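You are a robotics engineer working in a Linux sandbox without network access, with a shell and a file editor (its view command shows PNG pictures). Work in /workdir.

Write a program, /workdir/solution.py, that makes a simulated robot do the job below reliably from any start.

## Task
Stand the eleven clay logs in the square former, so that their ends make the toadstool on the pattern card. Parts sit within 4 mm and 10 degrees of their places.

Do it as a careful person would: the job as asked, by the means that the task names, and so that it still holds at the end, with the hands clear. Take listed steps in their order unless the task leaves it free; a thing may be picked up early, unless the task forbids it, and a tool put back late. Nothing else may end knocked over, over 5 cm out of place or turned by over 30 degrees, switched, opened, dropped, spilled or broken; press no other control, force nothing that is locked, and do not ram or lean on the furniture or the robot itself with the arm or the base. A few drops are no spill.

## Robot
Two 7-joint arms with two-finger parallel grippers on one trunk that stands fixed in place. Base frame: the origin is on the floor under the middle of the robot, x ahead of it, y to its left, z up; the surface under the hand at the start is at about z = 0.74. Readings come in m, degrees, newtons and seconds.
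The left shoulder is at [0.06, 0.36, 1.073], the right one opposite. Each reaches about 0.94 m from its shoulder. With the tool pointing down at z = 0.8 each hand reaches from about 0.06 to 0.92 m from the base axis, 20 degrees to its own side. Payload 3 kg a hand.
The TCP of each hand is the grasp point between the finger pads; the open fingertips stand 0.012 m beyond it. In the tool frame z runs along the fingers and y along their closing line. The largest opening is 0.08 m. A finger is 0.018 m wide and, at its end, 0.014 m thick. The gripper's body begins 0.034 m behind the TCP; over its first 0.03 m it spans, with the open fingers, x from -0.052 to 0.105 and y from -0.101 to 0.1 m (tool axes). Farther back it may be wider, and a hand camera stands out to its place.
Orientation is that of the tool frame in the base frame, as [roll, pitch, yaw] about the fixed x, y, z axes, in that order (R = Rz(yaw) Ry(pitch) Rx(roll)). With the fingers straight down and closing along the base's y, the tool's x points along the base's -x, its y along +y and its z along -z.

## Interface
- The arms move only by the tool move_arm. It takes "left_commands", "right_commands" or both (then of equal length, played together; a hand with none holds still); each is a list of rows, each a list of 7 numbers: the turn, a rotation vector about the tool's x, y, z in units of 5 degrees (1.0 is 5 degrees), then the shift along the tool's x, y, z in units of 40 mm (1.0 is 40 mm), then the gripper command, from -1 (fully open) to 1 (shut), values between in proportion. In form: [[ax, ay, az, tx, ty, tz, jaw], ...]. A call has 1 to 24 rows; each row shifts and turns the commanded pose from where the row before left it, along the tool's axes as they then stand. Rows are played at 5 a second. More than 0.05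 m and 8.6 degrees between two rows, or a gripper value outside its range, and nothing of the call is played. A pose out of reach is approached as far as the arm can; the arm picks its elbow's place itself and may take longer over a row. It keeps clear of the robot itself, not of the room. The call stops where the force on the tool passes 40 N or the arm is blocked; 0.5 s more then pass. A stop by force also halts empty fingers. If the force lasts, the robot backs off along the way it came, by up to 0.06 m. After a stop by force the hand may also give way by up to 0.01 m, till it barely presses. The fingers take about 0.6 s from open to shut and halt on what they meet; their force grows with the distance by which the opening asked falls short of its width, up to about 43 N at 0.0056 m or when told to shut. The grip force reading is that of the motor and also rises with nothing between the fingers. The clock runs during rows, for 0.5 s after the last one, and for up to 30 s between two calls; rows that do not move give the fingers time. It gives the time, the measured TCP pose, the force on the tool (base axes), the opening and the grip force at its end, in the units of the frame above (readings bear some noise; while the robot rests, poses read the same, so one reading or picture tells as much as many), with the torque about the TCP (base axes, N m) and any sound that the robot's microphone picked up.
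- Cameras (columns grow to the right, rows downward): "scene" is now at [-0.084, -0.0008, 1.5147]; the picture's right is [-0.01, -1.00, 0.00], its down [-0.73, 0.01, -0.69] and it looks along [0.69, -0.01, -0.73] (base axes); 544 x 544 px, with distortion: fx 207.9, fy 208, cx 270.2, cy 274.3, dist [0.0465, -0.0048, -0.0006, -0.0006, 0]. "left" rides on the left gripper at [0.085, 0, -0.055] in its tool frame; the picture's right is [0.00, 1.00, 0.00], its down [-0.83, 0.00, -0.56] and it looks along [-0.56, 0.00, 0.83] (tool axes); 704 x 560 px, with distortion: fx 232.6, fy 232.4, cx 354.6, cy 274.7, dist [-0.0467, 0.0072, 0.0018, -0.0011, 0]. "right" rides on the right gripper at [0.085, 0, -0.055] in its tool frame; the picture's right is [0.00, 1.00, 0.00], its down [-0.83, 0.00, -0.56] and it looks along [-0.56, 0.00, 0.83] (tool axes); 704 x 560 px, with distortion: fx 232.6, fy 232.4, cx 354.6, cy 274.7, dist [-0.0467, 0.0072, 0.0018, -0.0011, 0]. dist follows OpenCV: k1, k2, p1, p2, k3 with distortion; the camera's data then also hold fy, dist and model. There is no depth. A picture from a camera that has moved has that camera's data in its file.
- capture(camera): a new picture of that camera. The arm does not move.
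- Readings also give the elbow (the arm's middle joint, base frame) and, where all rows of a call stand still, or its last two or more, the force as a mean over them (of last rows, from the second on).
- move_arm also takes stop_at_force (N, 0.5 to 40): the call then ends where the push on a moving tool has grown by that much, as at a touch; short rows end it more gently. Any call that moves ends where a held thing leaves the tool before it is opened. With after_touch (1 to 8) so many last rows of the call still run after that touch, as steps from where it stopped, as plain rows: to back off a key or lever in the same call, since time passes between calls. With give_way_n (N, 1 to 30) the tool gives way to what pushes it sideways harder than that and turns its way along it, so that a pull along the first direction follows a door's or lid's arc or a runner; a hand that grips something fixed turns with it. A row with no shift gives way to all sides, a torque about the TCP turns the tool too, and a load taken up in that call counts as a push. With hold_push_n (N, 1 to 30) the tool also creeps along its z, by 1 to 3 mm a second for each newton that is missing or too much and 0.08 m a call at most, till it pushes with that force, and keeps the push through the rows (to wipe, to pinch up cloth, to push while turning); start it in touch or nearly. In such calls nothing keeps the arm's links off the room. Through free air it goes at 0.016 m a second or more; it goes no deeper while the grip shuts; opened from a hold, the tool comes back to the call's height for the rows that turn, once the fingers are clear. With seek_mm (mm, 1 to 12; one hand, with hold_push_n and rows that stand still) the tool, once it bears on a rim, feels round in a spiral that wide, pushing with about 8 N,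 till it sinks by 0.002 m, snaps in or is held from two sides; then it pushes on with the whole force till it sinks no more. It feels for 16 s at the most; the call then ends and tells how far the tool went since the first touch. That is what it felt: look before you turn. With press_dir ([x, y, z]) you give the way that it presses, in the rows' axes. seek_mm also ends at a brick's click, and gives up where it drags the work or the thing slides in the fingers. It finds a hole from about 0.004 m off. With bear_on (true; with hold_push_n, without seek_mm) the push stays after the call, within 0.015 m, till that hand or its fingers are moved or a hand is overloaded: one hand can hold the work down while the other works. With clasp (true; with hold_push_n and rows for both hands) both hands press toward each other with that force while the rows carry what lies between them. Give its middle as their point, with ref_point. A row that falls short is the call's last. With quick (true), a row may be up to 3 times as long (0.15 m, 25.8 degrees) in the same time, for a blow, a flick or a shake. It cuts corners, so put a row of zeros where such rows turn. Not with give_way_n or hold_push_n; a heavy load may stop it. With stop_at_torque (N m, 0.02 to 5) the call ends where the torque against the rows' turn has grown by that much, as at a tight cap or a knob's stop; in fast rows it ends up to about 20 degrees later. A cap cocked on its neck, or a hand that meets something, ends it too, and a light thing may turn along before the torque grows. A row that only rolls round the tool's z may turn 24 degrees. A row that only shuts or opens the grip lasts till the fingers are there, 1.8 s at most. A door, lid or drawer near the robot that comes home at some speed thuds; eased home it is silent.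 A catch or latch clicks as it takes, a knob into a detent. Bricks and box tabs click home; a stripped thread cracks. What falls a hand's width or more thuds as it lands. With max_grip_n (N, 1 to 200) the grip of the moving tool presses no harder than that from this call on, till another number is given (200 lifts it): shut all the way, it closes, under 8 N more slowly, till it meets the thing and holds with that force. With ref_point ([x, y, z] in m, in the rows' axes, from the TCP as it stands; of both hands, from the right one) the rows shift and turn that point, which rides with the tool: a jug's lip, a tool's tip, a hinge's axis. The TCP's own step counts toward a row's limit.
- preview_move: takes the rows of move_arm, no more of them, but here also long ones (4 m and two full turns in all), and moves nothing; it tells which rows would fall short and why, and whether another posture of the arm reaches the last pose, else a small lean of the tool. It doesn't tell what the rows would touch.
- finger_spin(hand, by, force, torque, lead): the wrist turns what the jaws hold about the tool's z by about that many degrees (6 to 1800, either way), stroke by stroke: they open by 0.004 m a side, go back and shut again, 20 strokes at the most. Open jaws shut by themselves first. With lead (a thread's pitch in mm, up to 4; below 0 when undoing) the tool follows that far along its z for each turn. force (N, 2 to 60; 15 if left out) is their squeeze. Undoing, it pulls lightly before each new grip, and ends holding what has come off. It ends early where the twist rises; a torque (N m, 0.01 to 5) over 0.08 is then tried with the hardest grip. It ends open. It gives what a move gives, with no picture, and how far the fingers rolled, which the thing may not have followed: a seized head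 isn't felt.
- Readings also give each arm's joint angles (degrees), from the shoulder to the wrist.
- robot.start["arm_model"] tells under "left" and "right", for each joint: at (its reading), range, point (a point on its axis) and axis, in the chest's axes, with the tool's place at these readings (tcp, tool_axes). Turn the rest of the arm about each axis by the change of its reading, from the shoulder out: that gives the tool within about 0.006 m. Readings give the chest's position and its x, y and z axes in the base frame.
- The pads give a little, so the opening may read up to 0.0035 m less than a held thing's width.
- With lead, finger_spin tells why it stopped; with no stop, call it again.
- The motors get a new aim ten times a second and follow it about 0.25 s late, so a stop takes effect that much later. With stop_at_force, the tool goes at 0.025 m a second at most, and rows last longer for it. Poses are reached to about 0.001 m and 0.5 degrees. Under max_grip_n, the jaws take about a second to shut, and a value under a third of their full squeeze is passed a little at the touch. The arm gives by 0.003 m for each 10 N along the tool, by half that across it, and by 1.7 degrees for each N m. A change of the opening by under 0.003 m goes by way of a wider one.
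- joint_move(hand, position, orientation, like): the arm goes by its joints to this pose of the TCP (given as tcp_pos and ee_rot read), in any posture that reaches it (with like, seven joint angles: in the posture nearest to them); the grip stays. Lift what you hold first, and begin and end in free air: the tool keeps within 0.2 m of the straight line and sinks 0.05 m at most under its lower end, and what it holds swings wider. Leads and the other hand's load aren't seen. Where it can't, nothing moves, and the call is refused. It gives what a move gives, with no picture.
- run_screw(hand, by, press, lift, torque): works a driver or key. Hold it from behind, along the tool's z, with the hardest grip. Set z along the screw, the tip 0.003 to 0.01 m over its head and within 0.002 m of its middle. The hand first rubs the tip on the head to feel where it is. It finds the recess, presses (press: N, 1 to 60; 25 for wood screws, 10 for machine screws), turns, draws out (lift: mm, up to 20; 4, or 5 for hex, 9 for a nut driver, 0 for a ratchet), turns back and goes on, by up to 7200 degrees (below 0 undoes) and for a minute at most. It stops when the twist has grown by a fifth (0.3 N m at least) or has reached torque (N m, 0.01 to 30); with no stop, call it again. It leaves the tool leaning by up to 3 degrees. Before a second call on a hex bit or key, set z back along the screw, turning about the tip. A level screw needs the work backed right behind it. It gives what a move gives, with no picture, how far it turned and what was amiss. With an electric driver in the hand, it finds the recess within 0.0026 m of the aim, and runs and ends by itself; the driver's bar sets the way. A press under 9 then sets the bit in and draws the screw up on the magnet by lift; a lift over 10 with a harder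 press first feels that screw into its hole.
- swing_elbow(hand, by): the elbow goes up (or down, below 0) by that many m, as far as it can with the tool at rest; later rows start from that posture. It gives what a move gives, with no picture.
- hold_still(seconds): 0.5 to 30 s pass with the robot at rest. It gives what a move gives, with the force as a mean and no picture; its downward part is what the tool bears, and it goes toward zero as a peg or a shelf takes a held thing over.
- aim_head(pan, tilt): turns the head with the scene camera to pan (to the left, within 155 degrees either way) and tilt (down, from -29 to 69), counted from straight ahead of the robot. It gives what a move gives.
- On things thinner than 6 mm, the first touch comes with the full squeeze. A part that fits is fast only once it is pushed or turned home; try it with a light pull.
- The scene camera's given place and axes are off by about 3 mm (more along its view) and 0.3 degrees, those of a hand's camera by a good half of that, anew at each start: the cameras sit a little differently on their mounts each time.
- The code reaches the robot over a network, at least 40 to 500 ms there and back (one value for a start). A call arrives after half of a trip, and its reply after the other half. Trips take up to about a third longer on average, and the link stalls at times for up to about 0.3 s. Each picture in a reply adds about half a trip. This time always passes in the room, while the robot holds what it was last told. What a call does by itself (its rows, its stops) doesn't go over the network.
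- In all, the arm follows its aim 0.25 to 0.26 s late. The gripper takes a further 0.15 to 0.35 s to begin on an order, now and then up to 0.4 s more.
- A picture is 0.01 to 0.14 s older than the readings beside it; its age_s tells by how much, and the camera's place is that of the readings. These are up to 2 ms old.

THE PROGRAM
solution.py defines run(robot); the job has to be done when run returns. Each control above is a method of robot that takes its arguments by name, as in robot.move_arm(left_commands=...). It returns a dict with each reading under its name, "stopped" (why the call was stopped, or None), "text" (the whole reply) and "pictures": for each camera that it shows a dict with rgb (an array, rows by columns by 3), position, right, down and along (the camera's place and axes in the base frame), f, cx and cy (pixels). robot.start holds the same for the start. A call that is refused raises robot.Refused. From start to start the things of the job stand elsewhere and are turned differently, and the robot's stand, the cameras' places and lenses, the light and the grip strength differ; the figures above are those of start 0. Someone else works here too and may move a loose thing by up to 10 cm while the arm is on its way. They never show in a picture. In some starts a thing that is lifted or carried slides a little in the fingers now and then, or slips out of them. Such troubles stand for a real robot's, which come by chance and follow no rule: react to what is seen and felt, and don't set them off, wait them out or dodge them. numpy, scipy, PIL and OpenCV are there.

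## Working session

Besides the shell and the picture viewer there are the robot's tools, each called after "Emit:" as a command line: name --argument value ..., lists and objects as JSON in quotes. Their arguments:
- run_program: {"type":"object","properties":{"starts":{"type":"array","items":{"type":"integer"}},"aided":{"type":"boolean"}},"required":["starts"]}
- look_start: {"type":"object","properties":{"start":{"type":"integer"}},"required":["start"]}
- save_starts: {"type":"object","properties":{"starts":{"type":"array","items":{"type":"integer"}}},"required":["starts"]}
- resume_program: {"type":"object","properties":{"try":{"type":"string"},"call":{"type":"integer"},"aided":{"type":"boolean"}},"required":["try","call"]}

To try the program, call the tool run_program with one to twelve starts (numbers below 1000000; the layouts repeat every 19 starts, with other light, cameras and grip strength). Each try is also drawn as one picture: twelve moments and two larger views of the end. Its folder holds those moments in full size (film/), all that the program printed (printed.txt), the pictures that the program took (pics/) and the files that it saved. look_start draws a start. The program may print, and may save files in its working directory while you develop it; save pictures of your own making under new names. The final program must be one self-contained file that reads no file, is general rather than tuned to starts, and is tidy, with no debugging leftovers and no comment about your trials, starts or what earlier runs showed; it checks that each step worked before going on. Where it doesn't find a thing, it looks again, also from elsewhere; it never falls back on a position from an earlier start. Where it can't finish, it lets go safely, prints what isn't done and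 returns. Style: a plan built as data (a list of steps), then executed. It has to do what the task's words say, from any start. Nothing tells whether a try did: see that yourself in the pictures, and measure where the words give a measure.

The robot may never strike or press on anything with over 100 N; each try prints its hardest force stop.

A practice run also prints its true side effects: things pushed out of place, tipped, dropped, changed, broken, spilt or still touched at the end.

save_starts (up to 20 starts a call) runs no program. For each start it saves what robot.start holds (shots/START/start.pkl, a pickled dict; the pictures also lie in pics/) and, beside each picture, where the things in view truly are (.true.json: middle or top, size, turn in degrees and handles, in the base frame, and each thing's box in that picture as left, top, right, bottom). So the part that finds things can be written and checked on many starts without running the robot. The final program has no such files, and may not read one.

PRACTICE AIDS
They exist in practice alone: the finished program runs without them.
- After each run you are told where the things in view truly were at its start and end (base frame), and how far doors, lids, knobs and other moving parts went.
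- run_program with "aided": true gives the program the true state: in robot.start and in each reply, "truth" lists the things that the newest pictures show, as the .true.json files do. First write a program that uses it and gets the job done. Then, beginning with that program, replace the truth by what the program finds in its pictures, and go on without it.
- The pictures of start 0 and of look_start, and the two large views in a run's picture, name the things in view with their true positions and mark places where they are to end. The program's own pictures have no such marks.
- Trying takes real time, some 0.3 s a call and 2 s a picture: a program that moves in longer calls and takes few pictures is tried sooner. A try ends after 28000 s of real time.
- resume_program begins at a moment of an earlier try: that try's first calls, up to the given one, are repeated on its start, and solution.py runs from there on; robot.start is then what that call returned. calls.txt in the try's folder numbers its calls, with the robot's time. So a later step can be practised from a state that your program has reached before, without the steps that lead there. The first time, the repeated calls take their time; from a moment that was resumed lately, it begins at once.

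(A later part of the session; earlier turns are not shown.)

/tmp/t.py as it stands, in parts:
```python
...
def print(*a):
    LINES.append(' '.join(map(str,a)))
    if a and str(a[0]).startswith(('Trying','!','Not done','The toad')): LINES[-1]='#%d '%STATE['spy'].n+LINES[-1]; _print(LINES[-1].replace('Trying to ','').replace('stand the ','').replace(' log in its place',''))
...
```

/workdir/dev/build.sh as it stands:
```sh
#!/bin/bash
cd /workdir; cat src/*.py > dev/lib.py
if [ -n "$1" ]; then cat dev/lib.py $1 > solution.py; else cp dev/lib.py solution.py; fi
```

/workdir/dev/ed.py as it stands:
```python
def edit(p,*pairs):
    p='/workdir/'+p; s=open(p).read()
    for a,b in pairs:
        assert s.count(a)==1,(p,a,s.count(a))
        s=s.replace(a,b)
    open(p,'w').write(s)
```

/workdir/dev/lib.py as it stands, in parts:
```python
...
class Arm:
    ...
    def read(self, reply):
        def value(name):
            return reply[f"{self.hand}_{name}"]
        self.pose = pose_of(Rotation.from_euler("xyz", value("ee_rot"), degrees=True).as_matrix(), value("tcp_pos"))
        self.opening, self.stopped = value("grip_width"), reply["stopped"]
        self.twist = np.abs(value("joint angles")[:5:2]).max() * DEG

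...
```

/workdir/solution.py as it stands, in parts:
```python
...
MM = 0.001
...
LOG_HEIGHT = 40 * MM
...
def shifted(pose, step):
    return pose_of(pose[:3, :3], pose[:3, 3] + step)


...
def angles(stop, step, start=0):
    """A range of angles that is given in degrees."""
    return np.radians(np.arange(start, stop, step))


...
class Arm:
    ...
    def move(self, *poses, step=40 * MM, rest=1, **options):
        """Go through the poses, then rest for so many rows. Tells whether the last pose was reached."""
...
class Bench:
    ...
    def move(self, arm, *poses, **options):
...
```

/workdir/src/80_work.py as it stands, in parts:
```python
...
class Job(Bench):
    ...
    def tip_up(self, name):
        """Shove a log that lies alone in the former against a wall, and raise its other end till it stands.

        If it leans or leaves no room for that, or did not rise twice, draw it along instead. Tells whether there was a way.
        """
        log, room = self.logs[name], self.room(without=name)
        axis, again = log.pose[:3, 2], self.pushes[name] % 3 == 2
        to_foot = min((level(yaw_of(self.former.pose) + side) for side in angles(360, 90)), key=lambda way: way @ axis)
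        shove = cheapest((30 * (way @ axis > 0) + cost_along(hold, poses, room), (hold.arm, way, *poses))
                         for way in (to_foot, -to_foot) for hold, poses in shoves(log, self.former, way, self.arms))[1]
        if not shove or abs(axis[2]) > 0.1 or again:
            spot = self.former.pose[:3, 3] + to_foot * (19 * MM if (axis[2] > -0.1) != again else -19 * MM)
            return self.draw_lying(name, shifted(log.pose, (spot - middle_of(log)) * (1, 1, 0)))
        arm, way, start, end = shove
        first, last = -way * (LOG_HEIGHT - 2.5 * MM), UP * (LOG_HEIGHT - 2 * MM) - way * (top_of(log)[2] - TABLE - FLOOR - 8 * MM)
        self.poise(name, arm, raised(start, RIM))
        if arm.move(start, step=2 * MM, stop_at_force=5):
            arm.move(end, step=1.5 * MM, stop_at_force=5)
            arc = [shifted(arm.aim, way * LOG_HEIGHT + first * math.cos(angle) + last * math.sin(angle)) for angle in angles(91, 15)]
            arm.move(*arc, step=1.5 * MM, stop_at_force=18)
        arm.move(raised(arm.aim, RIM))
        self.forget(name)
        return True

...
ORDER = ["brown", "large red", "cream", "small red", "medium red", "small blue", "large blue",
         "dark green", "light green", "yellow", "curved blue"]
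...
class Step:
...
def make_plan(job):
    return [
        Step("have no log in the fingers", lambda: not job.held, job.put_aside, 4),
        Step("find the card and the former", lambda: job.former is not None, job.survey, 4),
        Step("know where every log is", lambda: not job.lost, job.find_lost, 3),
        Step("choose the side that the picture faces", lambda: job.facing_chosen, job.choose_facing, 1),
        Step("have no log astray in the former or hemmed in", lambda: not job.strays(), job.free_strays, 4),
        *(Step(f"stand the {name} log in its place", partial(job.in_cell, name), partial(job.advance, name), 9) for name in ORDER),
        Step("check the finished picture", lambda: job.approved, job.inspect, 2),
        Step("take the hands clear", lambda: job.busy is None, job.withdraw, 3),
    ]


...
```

View /workdir/runs/046_start94/film.png

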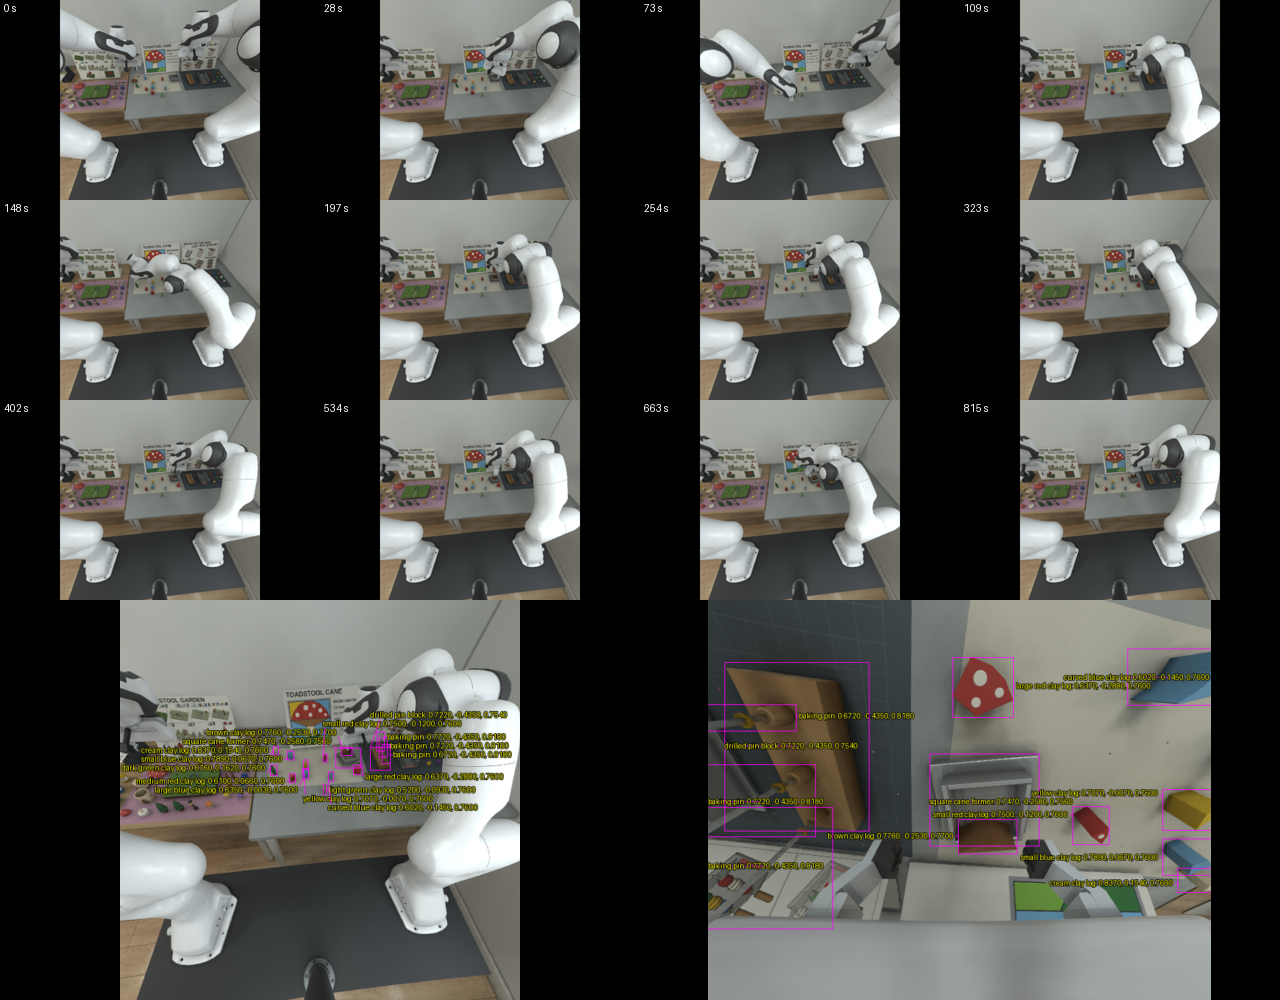

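```bash
cd /workdir && dev/build.sh && awk 'length>130{print FILENAME": "FNR": "length}' src/*.py; cat > dev/unused.py <<'E'
import ast,re,collections
s=open('/workdir/dev/lib.py').read(); t=ast.parse(s)
words=collections.Counter(re.findall(r'[A-Za-z_]\w*',s))
for n in ast.walk(t):
    names=[]
    if isinstance(n,(ast.FunctionDef,ast.ClassDef)): names=[n.name]
    if isinstance(n,ast.Name) and isinstance(n.ctx,ast.Store): names=[n.id]
    if isinstance(n,ast.Attribute) and isinstance(n.ctx,ast.Store): names=[n.attr]
    if isinstance(n,ast.alias): names=[n.asname or n.name]
    for x in names:
        if words[x]<2: print('unused',x,n.lineno)
for f in ast.walk(t):
    if isinstance(f,ast.FunctionDef):
        st={n.id for n in ast.walk(f) if isinstance(n,ast.Name) and isinstance(n.ctx,ast.Store)}|{a.arg for a in f.args.args}
        ld={n.id for n in ast.walk(f) if isinstance(n,ast.Name) and isinstance(n.ctx,ast.Load)}
        for x in st-ld-{'_','self'}: print('unused local',f.name,x)
E
python dev/unused.py; cat src/20_geom.py
```

```text
src/80_work.py: 256: 133
src/80_work.py: 386: 131


# ---------------------------------------------------------------- geometry

def cheapest(options, extra=lambda option: 0, limit=math.inf):
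    """Of (cost, option) pairs the cheapest under the limit, with an extra cost that is only reckoned where it matters."""
    best = (math.inf, None)
    for cost, option in sorted(options, key=lambda pair: pair[0]):
        if cost >= min(best[0], limit):
            break
        best = min(best, (cost + extra(option), option), key=lambda pair: pair[0])
    return best


def pose_of(rotation=np.eye(3), position=(0, 0, 0)):
    pose = np.eye(4)
    pose[:3, :3], pose[:3, 3] = rotation, position
    return pose


def turn(vector):
    return cv2.Rodrigues(np.array(vector, float))[0]


def flat_pose(x, y, z, yaw):
    return pose_of(turn(UP * yaw), (x, y, z))


def shifted(pose, step):
    return pose_of(pose[:3, :3], pose[:3, 3] + step)


def raised(pose, by):
    return shifted(pose, UP * by)


def nudged(pose, step):
    """The pose after a shift and a turn about its own origin, both in the outer axes."""
    return pose_of(turn(step[3:]) @ pose[:3, :3], pose[:3, 3] + step[:3])


def inverse(pose):
    return pose_of(pose[:3, :3].T, -pose[:3, :3].T @ pose[:3, 3])


def apply(pose, points):
    return points @ pose[:3, :3].T + pose[:3, 3]


def yaw_of(pose):
    return math.atan2(pose[1, 0], pose[0, 0])


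def lean_of(pose):
    return math.acos(np.clip(pose[2, 2], -1, 1))


def wrap(angle, period=2 * math.pi):
    return (angle + period / 2) % period - period / 2


def unit(vectors):
    return vectors / np.maximum(np.linalg.norm(vectors, axis=-1, keepdims=True), 1e-12)


def difference(a, b):
    """The shift and the rotation vector that take pose a to pose b, in the outer axes."""
    return b[:3, 3] - a[:3, 3], cv2.Rodrigues(b[:3, :3] @ a[:3, :3].T)[0].ravel()


def apart(a, b, shift, rotation):
    """Whether two poses differ by more than this shift or this turn."""
    return bool((np.linalg.norm(difference(a, b), axis=1) > (shift, rotation)).any())


def angles(stop, step, start=0):
    """A range of angles that is given in degrees."""
    return np.radians(np.arange(start, stop, step))


def level(angle):
    return np.array([math.cos(angle), math.sin(angle), 0.0])


def outward_normals(polygon):
    sides = unit(np.roll(polygon, -1, 0) - polygon)
    return np.c_[sides[:, 1], -sides[:, 0]]


def facings(polygon):
    """The directions in which the longer sides of a polygon's hull face."""
    hull = polygon[ConvexHull(polygon).vertices]
    x, y = outward_normals(hull)[np.linalg.norm(np.roll(hull, -1, 0) - hull, axis=1) > 4 * MM].T
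    return np.arctan2(y, x) % (2 * math.pi)


def log_outline(cell):
    """A log is a little smaller than its cell, and its sharpest corners are blunt."""
    after = outward_normals(cell)
    before = np.roll(after, 1, 0)
    corners = cell - LOG_INSET * (after + before) / (1 + (after * before).sum(1))[:, None]
    outline = []
    for i, corner in enumerate(corners):
        back, on = unit(corners[i - 1] - corner), unit(corners[(i + 1) % len(corners)] - corner)
        gape = np.linalg.norm(back - on)
        outline += [corner + back * LOG_TIP / gape, corner + on * LOG_TIP / gape] if gape < 0.5 else [corner]
    return np.array(outline)


def convex_pieces(polygon):
    if cv2.isContourConvex(np.float32(polygon / MM)):
        return [polygon]
    return [polygon[[0, i, i + 1]] for i in range(1, len(polygon) - 1)]


def band(polygon, nearest, farthest, spacing):
    """Grid points at a distance inside the polygon's edge (below 0: outside it)."""
    low, high = polygon.min(0) + min(nearest, 0), polygon.max(0) - min(nearest, 0)
    grid = itertools.product(*(np.arange(a, b, spacing) for a, b in zip(low, high)))
    contour = np.float32(polygon / MM)
    return np.array([point for point in grid
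                     if nearest <= cv2.pointPolygonTest(contour, np.divide(point, MM), True) * MM <= farthest])


def stacked(points, *heights):
    return np.array([(x, y, z) for z in heights for x, y in points])


def prism(polygon, low, high):
    return stacked(polygon, low, high)


def box(xs, ys, zs):
    return np.array(list(itertools.product(xs, ys, zs)), float)


def square(half):
    return half * np.array([(-1, -1), (1, -1), (1, 1), (-1, 1)], float)


class Solid:
    """Convex pieces, with points along the edges that a camera can make out."""

    def __init__(self, pieces, edges=(), spacing=1.2 * MM, crease_weight=0.2, bright_above=math.inf):
        self.pieces, self.crease_weight = pieces, crease_weight
        self.corners = np.vstack(pieces)
        self.middle = (self.corners.min(0) + self.corners.max(0)) / 2
        self.radius = np.linalg.norm(self.corners - self.middle, axis=1).max()
        self.planes = [np.unique(ConvexHull(piece).equations.round(7), axis=0) for piece in pieces]
        rows = [np.r_[a + (b - a) * share, unit(b - a), one, other]
                for a, b, one, other in edges
                for count in [int(np.linalg.norm(b - a) / spacing)]
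                for share in (np.arange(1, count) / max(count, 1))]
        rows = np.array(rows).reshape(-1, 12)
        self.points, self.tangents, self.face, self.other_face = (rows[:, i:i + 3] for i in (0, 3, 6, 9))
        self.skin = self.points[::2]
        self.bright = self.points[:, 2] > bright_above

    def gaps(self, pose, points):
        """About how far each point lies outside this solid."""
        points = apply(inverse(pose), points)
        return np.min([(points @ planes[:, :3].T + planes[:, 3]).max(1) for planes in self.planes], axis=0)

    def hides(self, pose, eye, points, margin):
        """Which of the points lie behind this solid, grown by the margin, as seen from the eye."""
        back = inverse(pose)
        eye, points = apply(back, eye), apply(back, points)
        hidden = np.zeros(len(points), bool)
        for planes in self.planes:
            start = planes[:, :3] @ eye + planes[:, 3] - margin
            rate = (points - eye) @ planes[:, :3].T
            share = -start / np.where(np.abs(rate) < 1e-12, 1e-12, rate)
            enters = np.where(rate <= -1e-12, share, 0).max(1)
            hidden |= enters < np.where(rate > -1e-12, share, 1).min(1).clip(max=1)
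        return hidden


def ring_edges(polygon, z, cap, sides=None):
    normals = np.c_[outward_normals(polygon), np.zeros(len(polygon))] if sides is None else sides
    ring = prism(polygon, z, z)[:len(polygon)]
    return [(ring[i], ring[(i + 1) % len(ring)], cap, normals[i]) for i in range(len(ring))]


def prism_edges(polygon, low, high):
    normals = np.c_[outward_normals(polygon), np.zeros(len(polygon))]
    upright = [(np.r_[corner, low], np.r_[corner, high], normals[i - 1], normals[i]) for i, corner in enumerate(polygon)]
    return ring_edges(polygon, high, UP) + ring_edges(polygon, low, -UP) + upright


def spot_edges(middle, radius):
    ends = [[middle + level(angle) * radius + level(angle + math.pi / 2) * side * 1.3 * MM for side in (-1, 1)]
            for angle in angles(360, 24)]
    return [(a, b, UP, np.zeros(3)) for a, b in ends]


class LogShape(Solid):
    """A log's frame has the axes of the card, and its origin at the centre of the foot."""

    def __init__(self, name):
        self.name, self.colour = name, CELLS[name][0]
        outline = log_outline(np.array(CELLS[name][1]) * MM)
        moments = cv2.moments(np.float32(outline / MM))
        self.home = np.array([moments["m10"], moments["m01"]]) / moments["m00"] * MM
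        self.outline = outline - self.home
        self.core = stacked(band(self.outline, 1.2 * MM, 4 * MM, 3 * MM), 4 * MM, 20 * MM, 36 * MM)
        self.top = stacked(band(self.outline, 1.2 * MM, 4 * MM, 1.5 * MM), LOG_HEIGHT)
        edges = prism_edges(self.outline, 0, LOG_HEIGHT)
        for x, y, radius in np.reshape(SPOTS.get(name, []), (-1, 3)) * MM:
            edges += spot_edges(np.r_[(x, y) - self.home, LOG_HEIGHT], radius)
        super().__init__([prism(piece, 0, LOG_HEIGHT) for piece in convex_pieces(self.outline)], edges)
        self.skin = np.vstack([self.skin, stacked(band(self.outline, 2 * MM, 1, 6 * MM), 0, LOG_HEIGHT)])

    def lowest(self, pose):
        return apply(pose, self.corners)[:, 2].min()

    @cached_property
    def flip(self):
        """The half turn that swaps the log's ends and leaves it looking almost the same, if there is one."""
        flips = (pose_of(turn(level(angle) * math.pi), UP * LOG_HEIGHT) for angle in angles(180, 1))
        return cheapest([(self.gaps(flip, self.corners).max(), flip) for flip in flips], limit=1.2 * MM)[1]

    def other_way_up(self, pose):
        return raised(pose @ self.flip, self.lowest(pose) - self.lowest(pose @ self.flip))

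    def set_down(self, rotation):
        """The pose in which the log, so turned, touches the floor with its middle over the origin."""
        x, y, _ = rotation @ UP * LOG_HEIGHT / 2
        return pose_of(rotation, (-x, -y, -(self.corners @ rotation[2]).min()))

    @cached_property
    def rests(self):
        """Ways to put the log down, upright first: each as its pose, the one it comes to rest in, and how far it falls."""
        rolls = np.unique(np.r_[angles(360, 6), facings(self.outline)].round(4))
        poses = [self.set_down(turn((0, math.pi / 2, 0)) @ turn(-UP * roll)) for roll in rolls]
        heights = np.array([pose[2, 3] for pose in poses])
        lower = np.arange(len(rolls)) + np.argmin([np.roll(heights, by) for by in (1, 0, -1)], axis=0) - 1
        ends = np.arange(len(rolls))
        for _ in rolls:
            ends = lower[ends] % len(rolls)
        return ([(np.eye(4), 0, 0.0), (self.set_down(turn((math.pi, 0, 0))), 1, 0.0)]
                + list(zip(poses, ends + 2, heights - heights[ends])))


def former_shape():
    """The former's frame has its origin under its middle."""
    wall = box((-OUTER, OUTER), (INNER, OUTER), (LEDGE, RIM - BEVEL))
    wall = np.vstack([wall, box((-OUTER, OUTER), (INNER + BEVEL, OUTER), (RIM,))])
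    walls = [wall @ turn(UP * k * math.pi / 2).T for k in range(4)]
    inward = -np.c_[outward_normals(square(1)), np.zeros(4)]
    edges = (prism_edges(square(FLANGE), 0, LEDGE)[:8] + ring_edges(square(OUTER), RIM, UP)
             + prism_edges(square(OUTER), LEDGE, RIM)[8:] + ring_edges(square(INNER + BEVEL), RIM, UP, inward))
    return Solid(walls + [prism(square(FLANGE), 0, LEDGE)], edges, 2 * MM, 1.0, RIM - 0.1 * MM)


def on_card(across, up):
    """Points on the card's face. The card's frame is at the middle of its foot, with x pointing away behind it."""
    return np.stack([up * math.sin(CARD_LEAN), across, up * math.cos(CARD_LEAN)], -1)


def on_print(points):
    return on_card(PRINT_MIDDLE[0] - PRINT_SCALE * points[:, 0], PRINT_MIDDLE[1] + PRINT_SCALE * points[:, 1])


def card_shape():
    face = on_card(np.array([-1, 1, 1, -1]) * CARD_WIDTH / 2, np.array([0, 0, 1, 1]) * CARD_LENGTH)
    front = turn((0, CARD_LEAN, 0)) @ (-1, 0, 0)
    rings = [face] + [on_print(np.array(corners) * MM) for _, corners in CELLS.values()]
    edges = [(a, b, front, front) for ring in rings for a, b in zip(ring, np.roll(ring, -1, 0))]
    return Solid([np.vstack([face, face - front * 3 * MM])], edges, 8 * MM, 1.0)


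def hand_shape(opening):
    """The fingers and the palm in the tool frame, as far as the hand's own camera sees them."""
    pieces = [box((-30 * MM, 24 * MM), (-150 * MM, 150 * MM), (-90 * MM, -34 * MM))]
    for side in (-1, 1):
        def across(*offsets):
            return [side * (opening / 2 + offset * MM) for offset in offsets]
        pieces.append(box((-8.7 * MM, 8.7 * MM), across(0, 14), (-6 * MM, 11.5 * MM)))
        pieces.append(np.vstack([box((-9 * MM, 9 * MM), across(9, 16), (-4 * MM,)),
                                 box((-11 * MM, 11 * MM), across(15, 30), (-24 * MM, -34 * MM))]))
    return Solid(pieces)


SHAPES = {name: LogShape(name) for name in CELLS}
FORMER, CARD = former_shape(), card_shape()
BLOCK = Solid([prism(square(1) * BLOCK_HALF, 0, BLOCK_HEIGHT)],
              prism_edges(square(1) * BLOCK_HALF, 0, BLOCK_HEIGHT), 4 * MM)
```

```bash
cd /workdir && cat src/30_view.py src/35_fit.py src/40_find.py
```

```text
# ---------------------------------------------------------------- pictures and model fitting

OPPONENT = np.float32([[0.33, 0.33, 0.33], [0.8, -0.8, 0.0], [0.4, 0.4, -0.8]])
SLOPE_FILTER = np.float32([[-0.027, -0.216, -0.484, 0, 0.484, 0.216, 0.027]])


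def sample(image, pixels):
    """The image's values at a two-dimensional array of pixels."""
    return cv2.remap(image, np.float32(pixels), None, cv2.INTER_LINEAR, borderMode=cv2.BORDER_REPLICATE)


def camera_pose(picture):
    left, _, right = np.linalg.svd(np.array([picture["right"], picture["down"], picture["along"]], float).T)
    return pose_of(left @ right, picture["position"])


class Mount:
    """Where a hand's camera is said to sit on the tool, and where it is found to sit."""

    def __init__(self, stated):
        self.stated, self.pose = stated, stated.copy()


class View:
    def __init__(self, picture, tool, mount, opening):
        self.tool, self.mount = tool, mount
        self.fingers = hand_shape(opening)
        self.rgb = np.ascontiguousarray(picture["rgb"], np.uint8)
        self.focal = np.array([picture["f"], picture.get("fy", picture["f"])])
        self.centre = np.array([picture["cx"], picture["cy"]])
        self.dist = np.array(picture.get("dist", np.zeros(5)), float)
        self.size = np.array(self.rgb.shape[1::-1])
        self.maps = {}

    @property
    def camera(self):
        return self.tool @ self.mount.pose

    @property
    def eye(self):
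        return self.camera[:3, 3]

    def project(self, points):
        """Pixels of points; those behind or far beside the camera land far outside the picture."""
        local = apply(inverse(self.camera), points)
        depth = np.maximum(local[..., 2], 1e-4)
        x, y = local[..., 0] / depth, local[..., 1] / depth
        k1, k2, p1, p2, k3 = self.dist
        r2 = np.minimum(x * x + y * y, 5.0)
        radial = 1 + r2 * (k1 + r2 * (k2 + r2 * k3))
        cx, cy = x.clip(-2.3, 2.3), y.clip(-2.3, 2.3)
        bent = np.stack([x * radial + 2 * p1 * cx * cy + p2 * (r2 + 2 * cx * cx),
                         y * radial + 2 * p2 * cx * cy + p1 * (r2 + 2 * cy * cy)], -1)
        return (bent * self.focal + self.centre).clip(-5000, 5000)

    def rays(self, pixels):
        matrix = np.array([[self.focal[0], 0, self.centre[0]], [0, self.focal[1], self.centre[1]], [0, 0, 1]])
        flat = cv2.undistortPointsIter(np.float64(pixels).reshape(-1, 1, 2), matrix, self.dist, None, None, (1, 20, 0))
        return np.c_[flat[:, 0], np.ones(len(flat))] @ self.camera[:3, :3].T

    def inside(self, pixels, border=4):
        columns, rows = pixels[..., 0], pixels[..., 1]
        return (np.minimum(columns, rows) > border) & (columns < self.size[0] - 1 - border) & (rows < self.size[1] - 1 - border)

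    @cached_property
    def clear(self):
        """1 where the hand does not hide the room."""
        grid = np.stack(np.meshgrid(*(np.arange(1.5, length, 4) for length in self.size)), -1)
        hidden = self.fingers.hides(self.tool, self.eye, self.eye + 0.3 * unit(self.rays(grid)), 1.5 * MM)
        return cv2.resize(np.uint8(~hidden).reshape(grid.shape[:2]), self.rgb.shape[1::-1])

    def colour_map(self, colour):
        """How well each pixel matches the colour, from 0 to 255. Grey counts where it has edges."""
        if colour not in self.maps:
            levels = np.log(cv2.GaussianBlur(np.float32(self.rgb), (0, 0), 0.8) + 3)
            width, height = self.size
            palm = np.median(levels[height * 7 // 8::2, width // 6:-width // 6:2].reshape(-1, 3), axis=0)
            red, green, blue = cv2.split(levels - palm)
            redness, blueness, spread = TINTS[colour]
            red, blue = red - green, blue - green
            strength = ((red * redness + blue * blueness) / (redness ** 2 + blueness ** 2)).clip(SHEEN, 1)
            stray = ((red - strength * redness) ** 2 + (blue - strength * blueness) ** 2) / spread ** 2
            match = np.exp(-stray.clip(max=4) ** 2)
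            if colour == "red":
                match = np.maximum(match, ndimage.binary_fill_holes(match > 0.3))
            if colour == "grey":
                slope = np.hypot(*np.gradient(green))
                match = cv2.GaussianBlur(match * (slope / 0.03).clip(0, 1), (0, 0), 1.5)
            self.maps[colour] = np.uint8(match * 255)
        return self.maps[colour]

    def shows(self, colour, pixels):
        return sample(self.colour_map(colour), pixels) / np.float32(255)

    def sees(self, pixels):
        return self.inside(pixels) & (sample(self.clear, pixels) > 0)


@dataclass(eq=False)
class Thing:
    """A solid at a pose: in the base frame, or in the tool frame of the hand that holds it."""
    shape: Solid
    pose: np.ndarray
    held: bool = False
    score: float = 0.0

    def seen_from(self, view):
        return view.tool @ self.pose if self.held else self.pose

    def moved(self, pose):
        return Thing(self.shape, pose, self.held)


def stands(log):
    return lean_of(log.pose) < 6 * DEG


def middle_of(log):
    return apply(log.pose, UP * LOG_HEIGHT / 2)


def top_of(log):
    """The point on the log that is straight over its middle."""
    plumb = middle_of(log) + np.outer(np.arange(0, LOG_HEIGHT, 0.5 * MM), UP)
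    return plumb[(log.shape.gaps(log.pose, plumb) > 0).argmax()]


@dataclass
class Marks:
    """Points on a thing's edges as one view should show them."""
    points: np.ndarray
    pixels: np.ndarray
    normals: np.ndarray
    rim: np.ndarray
    bright: np.ndarray

    def only(self, keep):
        return Marks(*(values[keep] for values in vars(self).values()))


def may_overlap(view, one, other):
    sights = [apply(item.seen_from(view), item.shape.middle) - view.eye for item in (one, other)]
    spans = [math.asin(min(item.shape.radius / np.linalg.norm(sight), 1)) for item, sight in zip((one, other), sights)]
    return unit(sights[0]) @ unit(sights[1]) > math.cos(sum(spans))


def visible_marks(view, thing, others):
    shape, pose, eye = thing.shape, thing.seen_from(view), view.eye
    sight = unit(apply(inverse(pose), eye) - shape.points)
    one, other = (sight * shape.face).sum(1), (sight * shape.other_face).sum(1)
    points = apply(pose, shape.points)
    pixels = view.project(points)
    keep = np.flatnonzero((np.maximum(one, other) > 0.02) & view.inside(pixels))
    blockers = [(shape, pose, -0.15 * MM)] * (len(shape.pieces) > 1) + [(view.fingers, view.tool, 0.6 * MM)]
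    blockers += [(item.shape, item.seen_from(view), 0.2 * MM) for item in others
                 if item.shape is not shape and may_overlap(view, item, thing)]
    for solid, where, margin in blockers:
        if len(keep):
            keep = keep[~solid.hides(where, eye, points[keep], margin)]
    points, pixels, one, other = points[keep], pixels[keep], one[keep], other[keep]
    along = view.project(points + shape.tangents[keep] @ pose[:3, :3].T * 0.1 * MM) - pixels
    normals = unit(along)[:, ::-1] * (1, -1)
    faces = np.array([shape.face[keep], shape.other_face[keep]])
    seen, beyond = np.where((one > 0.02)[:, None], faces, faces[::-1])
    outward = beyond - seen * (seen * beyond).sum(1)[:, None]
    outward = view.project(points + outward @ pose[:3, :3].T * 0.1 * MM) - pixels
    normals *= np.where((normals * outward).sum(1) < 0, -1, 1)[:, None]
    marks = Marks(shape.points[keep], pixels, normals, np.minimum(one, other) < 0.02, shape.bright[keep])
    return marks.only(np.linalg.norm(along, axis=1) > 0.02)


def measure_edges(view, marks, reach):
    """For each mark, the offset in pixels to the clearest edge across it, and that edge's contrast."""
    offsets = np.arange(-reach - 2, reach + 2.01, 0.5)
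    lines = marks.pixels[:, None] + marks.normals[:, None] * offsets[None, :, None]
    along = (marks.normals[:, ::-1] * (1, -1))[:, None]
    profile = sum(np.float32(sample(view.rgb, lines + along * step)) for step in (-1, 0, 1)) / 3
    slope = cv2.filter2D(cv2.transform(profile, OPPONENT), -1, SLOPE_FILTER)
    slope[..., 0] *= np.where(marks.bright[:, None] & (slope[..., 0] > 0), 0.1, 1)
    contrast = np.sqrt(np.einsum("ijk,ijk->ij", slope, slope))
    peaks = (contrast >= np.roll(contrast, 1, 1)) & (contrast >= np.roll(contrast, -1, 1)) & (np.abs(offsets) <= reach)
    best = (contrast * peaks * np.exp(-0.5 * (offsets / reach) ** 2)).argmax(1).clip(1, len(offsets) - 2)
    rows = np.arange(len(best))
    low, top, high = (contrast[rows, best + k] for k in (-1, 0, 1))
    fine = (0.5 * (high - low) / np.maximum(2 * top - low - high, 1e-6)).clip(-0.5, 0.5)
    return offsets[best] + 0.5 * fine, top * peaks[rows, best]


# How far a thing may be from where it is thought to be: shifts, then turns, in its outer axes.
RESTING = np.array([1.0, 1.0, 1e-6, 1e-6, 1e-6, 1.0])
LOOSE = np.array([10 * MM] * 3 + [20 * DEG] * 3)
SEATED = np.array([1 * MM, 1 * MM, 1e-6, 1e-6, 1e-6, 2 * DEG])
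WEDGED = np.array([1 * MM, 1 * MM, 1 * MM, 1 * DEG, 1 * DEG, 2 * DEG])
SCALED = np.array([3 * MM] * 3 + [1e-6, 1e-6, 5 * DEG])
IN_FINGERS = np.array([0.5 * MM, 1 * MM, 2 * MM, 1 * DEG, 0.3 * DEG, 2 * DEG])
SWUNG = np.array([1 * MM, 1 * MM, 2 * MM, 2 * DEG, 6 * DEG, 2 * DEG])
MOUNT_DOUBT = np.array([2 * MM] * 3 + [0.2 * DEG] * 3)


def stiffness(doubt, lever):
    """What holds a pose where it is, when the doubt is about a point at this lever from its origin."""
    at_point = np.eye(6)
    at_point[:3, 3:] = np.cross(np.eye(3), lever).T
    return at_point.T * doubt ** -2.0 @ at_point


def fit(things, views, others=(), reaches=(5, 3, 1.5), doubt=RESTING, calibrate=False):
    """Move the things till their edges lie on those in the pictures, and score each by how many do.

    A held thing turns about the pads. With calibrate, the cameras' mounts are adjusted too.
    """
    mounts = list({id(view.mount): view.mount for view in views}.values()) if calibrate else []
    blocks = list(things) + mounts
    anchors = [thing.pose for thing in things] + [mount.stated for mount in mounts]
    springs = block_diag(*(stiffness(doubt, thing.held * (UP * PAD_END - thing.pose[:3, 3])) for thing in things),
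                         *[np.diag(MOUNT_DOUBT ** -2.0)] * len(mounts))
    blockers = list(things) + list(others)
    for reach in reaches:
        found = []
        for view, thing in itertools.product(views, things):
            marks = visible_marks(view, thing, blockers)
            if len(marks.points) > 3:
                offsets, contrast = measure_edges(view, marks, reach)
                weights = (contrast / 8).clip(0, 1) ** 2 * np.where(marks.rim, 1, thing.shape.crease_weight)
                found.append((view, thing, marks, marks.pixels + marks.normals * offsets[:, None], weights))
        for scale in (0.5 * reach, 0.3 * reach, 0.25 * reach):
            normal = springs.copy()
            pull = springs @ np.concatenate([np.concatenate(difference(block.pose, anchor))
                                             for block, anchor in zip(blocks, anchors)])
            for view, thing, marks, targets, weights in found:
                points = apply(thing.seen_from(view), marks.points)
                pixels = view.project(points[:, None] + np.vstack([np.zeros(3), np.eye(3) * 1e-5]))
                misses = ((targets - pixels[:, 0]) * marks.normals).sum(1)
                slopes = ((pixels[:, 1:] - pixels[:, :1]) * marks.normals[:, None]).sum(2) / 1e-5
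                in_tool, slopes_in_tool = apply(inverse(view.tool), points), slopes @ view.tool[:3, :3]
                terms = [(thing, in_tool, slopes_in_tool) if thing.held else (thing, points, slopes)]
                terms += [(view.mount, in_tool, -slopes_in_tool)] * calibrate
                columns = np.concatenate([6 * blocks.index(block) + np.arange(6) for block, _, _ in terms])
                jacobian = np.hstack([np.c_[slope, np.cross(at - block.pose[:3, 3], slope)] for block, at, slope in terms])
                weighted = jacobian.T * weights / (1 + (misses / scale) ** 2) ** 2
                normal[np.ix_(columns, columns)] += weighted @ jacobian
                pull[columns] += weighted @ misses
            for block, step in zip(blocks, np.linalg.solve(normal, pull).reshape(-1, 6)):
                block.pose = nudged(block.pose, step)
    for thing in things:
        hits = total = 0.0
        for view, _, marks, targets, weights in (entry for entry in found if entry[1] is thing):
            misses = ((targets - view.project(apply(thing.seen_from(view), marks.points))) * marks.normals).sum(1)
            worth = np.where(marks.rim, 1, thing.shape.crease_weight)
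            hits += (np.exp(-0.5 * (misses / (0.4 * reaches[-1])) ** 2) * (weights / worth * 8).clip(0, 1) * worth).sum()
            total += worth.sum()
        thing.score = hits / (total + 5)


# ---------------------------------------------------------------- searching the table

LAYER = 4 * MM
WORKSPACE = np.array([(0.25, -0.6), (1.1, 0.55)])


def probes(colour, points, weight=1.0):
    """Points where a colour should show, or with a weight below 0 should not."""
    return [(colour, point, weight / len(points)) for point in points]


def log_probes(shape):
    shadow = shape.outline[ConvexHull(shape.outline).vertices]
    outside = stacked(band(shadow, -7 * MM, -3 * MM, 4.5 * MM), LAYER, LOG_HEIGHT - LAYER)
    return probes(shape.colour, shape.core) + probes(shape.colour, outside, -0.7)


def patch_probes(colour, height):
    """A patch of colour of a log's size, whatever way the log lies."""
    ring = np.array([level(angle) for angle in angles(360, 30)])
    return probes(colour, ring * 8 * MM + UP * height) + probes(colour, ring * 45 * MM + UP * height, -1.0)


def former_probes():
    inside = np.vstack([stacked(band(square(OUTER), 0, 6 * MM, 6 * MM), RIM),
                        stacked(band(square(FLANGE), 0, 7 * MM, 7 * MM), LEDGE)])
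    return probes("grey", inside) + probes("grey", stacked(band(square(FLANGE), -18 * MM, -8 * MM, 10 * MM), 0), -0.7)


def block_probes():
    top = square(1) * BLOCK_HALF
    return (probes("wood", stacked(band(top, 2 * MM, 12 * MM, 10 * MM), BLOCK_HEIGHT))
            + probes("wood", stacked(band(top, -18 * MM, -8 * MM, 10 * MM), BLOCK_HEIGHT), -1.0))


def card_probes():
    lower = [CELLS[name] for name in ("dark green", "light green", "small blue", "cream", "large blue")]
    return [probe for colour, corners in lower
            for probe in probes(colour, on_print(band(np.array(corners) * MM, 0.5 * MM, 3 * MM, 3.2 * MM)), 0.2)]


class Evidence:
    """How strongly the views agree on each colour, on level grids over a patch of the table."""

    def __init__(self, views, corners, step):
        self.views, self.step = views, step
        self.grid = np.stack(np.meshgrid(*(np.arange(a, b, step) for a, b in zip(*corners)), indexing="ij"), -1)
        self.layers = {}

    def add_layers(self, marks):
        wanted = {(colour, round(point[2] / LAYER)) for colour, point, _ in marks} - set(self.layers)
        unseen = np.full(self.grid.shape[:2], 0.03, np.float32)
        for layer in {layer for _, layer in wanted}:
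            points = np.dstack([self.grid, np.full(self.grid.shape[:2], TABLE + layer * LAYER)])
            sights = [(view, pixels, np.float32(view.sees(pixels)))
                      for view in self.views for pixels in [np.float32(view.project(points))]]
            for colour in (colour for colour, other in wanted if other == layer):
                agreed = sum((view.shows(colour, pixels) * seen for view, pixels, seen in sights), unseen)
                self.layers[colour, layer] = agreed / (sum(seen for _, _, seen in sights) + 0.1)

    def match(self, marks, yaw):
        total = np.zeros(self.grid.shape[:2], np.float32)
        points = np.array([point for _, point, _ in marks]) @ turn(UP * yaw).T / (self.step, self.step, LAYER)
        rows, columns = total.shape
        for (colour, _, weight), (i, j, layer) in zip(marks, np.round(points).astype(int).tolist()):
            if abs(i) < rows and abs(j) < columns:
                part = self.layers[colour, layer][max(i, 0):rows + min(i, 0), max(j, 0):columns + min(j, 0)]
                total[max(-i, 0):rows - max(i, 0), max(-j, 0):columns - max(j, 0)] += weight * part
        return total

    def search(self, marks, yaws, count=1, allowed=None):
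        """The places that match best, each as its score and a pose for each yaw, the best one first."""
        self.add_layers(marks)
        scores = np.array([self.match(marks, yaw) for yaw in yaws])
        if allowed:
            scores[:, ~allowed(self.grid)] = -1
        places, near = [], math.ceil(10 * MM / self.step)
        for _ in range(count):
            i, j = np.unravel_index(scores.max(0).argmax(), scores.shape[1:])
            rows, columns = slice(max(i - near, 0), i + near + 1), slice(max(j - near, 0), j + near + 1)
            patch = scores[:, rows, columns].reshape(len(yaws), -1)
            spots = self.grid[rows, columns].reshape(-1, 2)[patch.argmax(1)]
            places.append((patch.max(), [flat_pose(*spots[k], TABLE, yaws[k]) for k in np.argsort(-patch.max(1))]))
            scores[:, max(i - 2 * near, 0):i + 2 * near, max(j - 2 * near, 0):j + 2 * near] = -1
        return places


def share_seen(view, thing, others):
    return len(visible_marks(view, thing, others).points) / len(thing.shape.points)


def colour_at(view, colour, points, others):
    """How well the view shows the colour at the points, and which of them it sees at all."""
    pixels = view.project(points)[None]
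    seen = view.sees(pixels)[0]
    for item in others:
        seen &= ~item.shape.hides(item.seen_from(view), view.eye, points, 0)
    return view.shows(colour, pixels)[0], seen


def colour_share(thing, points, views, others):
    """Of these points of a log, how many of the visible ones show the log's colour."""
    matches = [[0.0]]
    for view in views:
        near = [item for item in others if item.shape is not thing.shape and may_overlap(view, item, thing)]
        shown, seen = colour_at(view, thing.shape.colour, apply(thing.seen_from(view), points), near)
        matches.append(shown[seen])
    return float(np.concatenate(matches).mean())


def best_fit(shape, poses, views, others, doubt=RESTING):
    """Fit a log from each of the poses, in the views that show the place best, and keep the best fit."""
    trials = [Thing(shape, pose) for pose in poses]
    views = sorted(views, key=lambda view: -share_seen(view, trials[0], others)
                   / np.linalg.norm(view.eye - poses[0][:3, 3]))[:4]
    for count, reaches in ((1 if doubt is RESTING else 3, (7, 4, 2)), (4, (4, 2.5, 1.5))):
        for trial in trials:
            fit([trial], views[:count], others, reaches, doubt)
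        kinds = []
        for trial in sorted(trials, key=lambda trial: -trial.score):
            if all(apart(trial.pose, kind.pose, 3 * MM, 10 * DEG) for kind in kinds):
                kinds.append(trial)
        trials = kinds[:4]
    for trial in trials:
        trial.score *= min(colour_share(trial, shape.core, views, others) / 0.6, 1)
    return max(trials, key=lambda trial: trial.score)


def best_packed(shape, poses, views, others):
    """Fit a log that stands among others. Their edges run close to its own, so the colour of its top counts too."""
    trials = [Thing(shape, pose) for pose in poses]
    for trial in trials:
        fit([trial], views, others, (4, 2.5), SEATED if len(views) == 1 else WEDGED)
        top = colour_share(trial, shape.top, views, others)
        trial.score = trial.score * min(top / 0.8, 1) ** 2 + 0.15 * top
    return max(trials, key=lambda trial: trial.score)


def best_former(poses, views, others, reaches):
    """Fit the former from each of the poses. Its edges run side by side, so the best fit is then tried a little aside."""
    for reaches in (reaches, (2.5, 1.5)):
        trials = [Thing(FORMER, pose) for pose in poses]
        for trial in trials:
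            fit([trial], views, others, reaches)
        best = max(trials, key=lambda trial: trial.score)
        poses = [best.pose] + [shifted(best.pose, step) for step in stacked(square(1.3 * MM), 0)]
    return best


def find_standing(names, views, others, allowed):
    """The best reading of the views as these logs standing on the table, no two in one place."""
    evidence, found = Evidence(views, WORKSPACE, 3.5 * MM), {}
    for colour in {CELLS[name][0] for name in names}:
        group = [SHAPES[name] for name in names if CELLS[name][0] == colour]
        options = [[best_fit(shape, poses, views, others)
                    for score, poses in evidence.search(log_probes(shape), angles(360, 24), len(group) + 1, allowed)
                    if score > 0.35] + [None] for shape in group]
        readings = [[log for log in reading if log] for reading in itertools.product(*options)]
        best = max((reading for reading in readings
                    if all(apart(a.pose, b.pose, 12 * MM, math.inf) for a, b in itertools.combinations(reading, 2))),
                   key=lambda reading: sum(log.score - 0.3 for log in reading))
        found.update({log.shape.name: log for log in best})
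    return found


class Hull:
    """The space around a spot that no view denies a colour, on a grid."""
    STEP, SIZE = 3 * MM, 31

    def __init__(self, colour, spot, views, others):
        self.origin = np.r_[spot[:2] - self.STEP * (self.SIZE // 2), TABLE - self.STEP]
        points = self.origin + self.STEP * box(*[range(self.SIZE)] * 3)
        near = [item for item in others if np.linalg.norm(item.pose[:2, 3] - spot[:2]) < 0.12]
        shown, seen = np.swapaxes([colour_at(view, colour, points, near) for view in views], 0, 1)
        agreed = np.where(seen, shown, 1).min(0) * np.minimum(0.4 + 0.25 * seen.sum(0), 1)
        free = np.all([points[:, 2] > TABLE] + [item.shape.gaps(item.pose, points) > -MM for item in near], axis=0)
        self.values = ndimage.gaussian_filter(np.float32(agreed * free).reshape([self.SIZE] * 3), 0.6)
        blurred = ndimage.gaussian_filter(self.values, 2.5, mode="constant")
        self.heart, self.strength = np.array(np.unravel_index(blurred.argmax(), blurred.shape)), blurred.max()
        self.middle = self.origin + self.STEP * self.heart

    def poses(self, shape, rotations, count):
        """The poses, among these turns, in which the log lies best within the hull."""
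        margin = 20
        values, strides = np.pad(self.values, margin).ravel(), (self.SIZE + 2 * margin) ** np.array([2, 1, 0])
        middles = self.heart + box(*[range(-4, 5)] * 3).astype(int)
        body, starts, found = shape.core[::2] - UP * LOG_HEIGHT / 2, (middles + margin) @ strides, []
        for rotation in rotations:
            scores = values[starts[:, None] + np.round(body @ rotation.T / self.STEP).astype(int) @ strides].mean(1)
            middle = self.origin + self.STEP * middles[scores.argmax()]
            found.append((scores.max(), pose_of(rotation, middle - rotation @ UP * LOG_HEIGHT / 2)))
        return [pose for _, pose in sorted(found, key=lambda pair: -pair[0])[:count]]


def fit_anyhow(shape, expected, hull, floor, views, others):
    """Fit a log that may stand, lie or lean. Of fits that are about as good, the simpler one is taken.

    A log whose ends are almost alike is taken to be upright if it stands, and else to point as expected.
    """
    def flat(rest, count):
        rotations = [turn(UP * yaw) @ shape.rests[rest][0][:3, :3] for yaw in angles(360, 15)]
        poses = [raised(pose, floor - shape.lowest(pose)) for pose in hull.poses(shape, rotations, count)]
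        return best_fit(shape, poses, views, others)

    def leaning(count):
        rough = best_fit(shape, hull.poses(shape, Rotation.random(count, count).as_matrix(), 40), views, others, LOOSE)
        poses = [rough.pose @ end @ flat_pose(0, 0, 0, roll) for end, _, _ in shape.rests[:2] for roll in angles(360, 20)]
        return best_fit(shape, poses, views, others, LOOSE)

    fits = [(0.0, flat(0, 16))] + [(0.02, flat(rest, 8)) for rest in {end for _, end, _ in shape.rests[1:]}]
    for count in (2500, 600, 400, 200, 100):
        if max(log.score for _, log in fits) < 0.7:
            fits.append((0.06, leaning(count)))
    score, pose = max(((log.score - handicap, log.pose) for handicap, log in fits), key=lambda pair: pair[0])
    if shape.flip is not None and pose[:3, 2] @ (expected[:3, 2] + 2 * UP) < -0.5:
        pose = shape.other_way_up(pose)
    upright = flat_pose(*pose[:2, 3], floor, yaw_of(pose))
    return Thing(shape, pose if apart(pose, upright, 2.5 * MM, 3 * DEG) else upright, score=score)
```

```bash
cd /workdir && export OMP_NUM_THREADS=1 && python - <<'E'
import sys; sys.path.insert(0,'dev'); from ed import edit
edit('src/80_work.py',
 ("""            arc = [shifted(arm.aim, way * LOG_HEIGHT + first * math.cos(angle) + last * math.sin(angle)) for angle in angles(91, 15)]
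            arm.move(*arc, step=1.5 * MM, stop_at_force=18)
""","""            pivot = shifted(arm.aim, way * LOG_HEIGHT)
            arc = [shifted(pivot, first * math.cos(angle) + last * math.sin(angle)) for angle in angles(91, 15)]
            arm.move(*arc, step=1.5 * MM, stop_at_force=18)
"""),
 ("""        *(Step(f"stand the {name} log in its place", partial(job.in_cell, name), partial(job.advance, name), 9) for name in ORDER),
""","""        *(Step(f"stand the {name} log in its place", partial(job.in_cell, name), partial(job.advance, name), 9)
          for name in ORDER),
"""))
E
dev/build.sh && awk 'length>130{print FILENAME": "FNR": "length}' src/*.py; python -c "import solution" && cp solution.py dev/final_c.py; du -sh runs; df -h . | tail -1
```

```text
849M	runs
/dev/vda        252G  2.3G   79G   3% /
```

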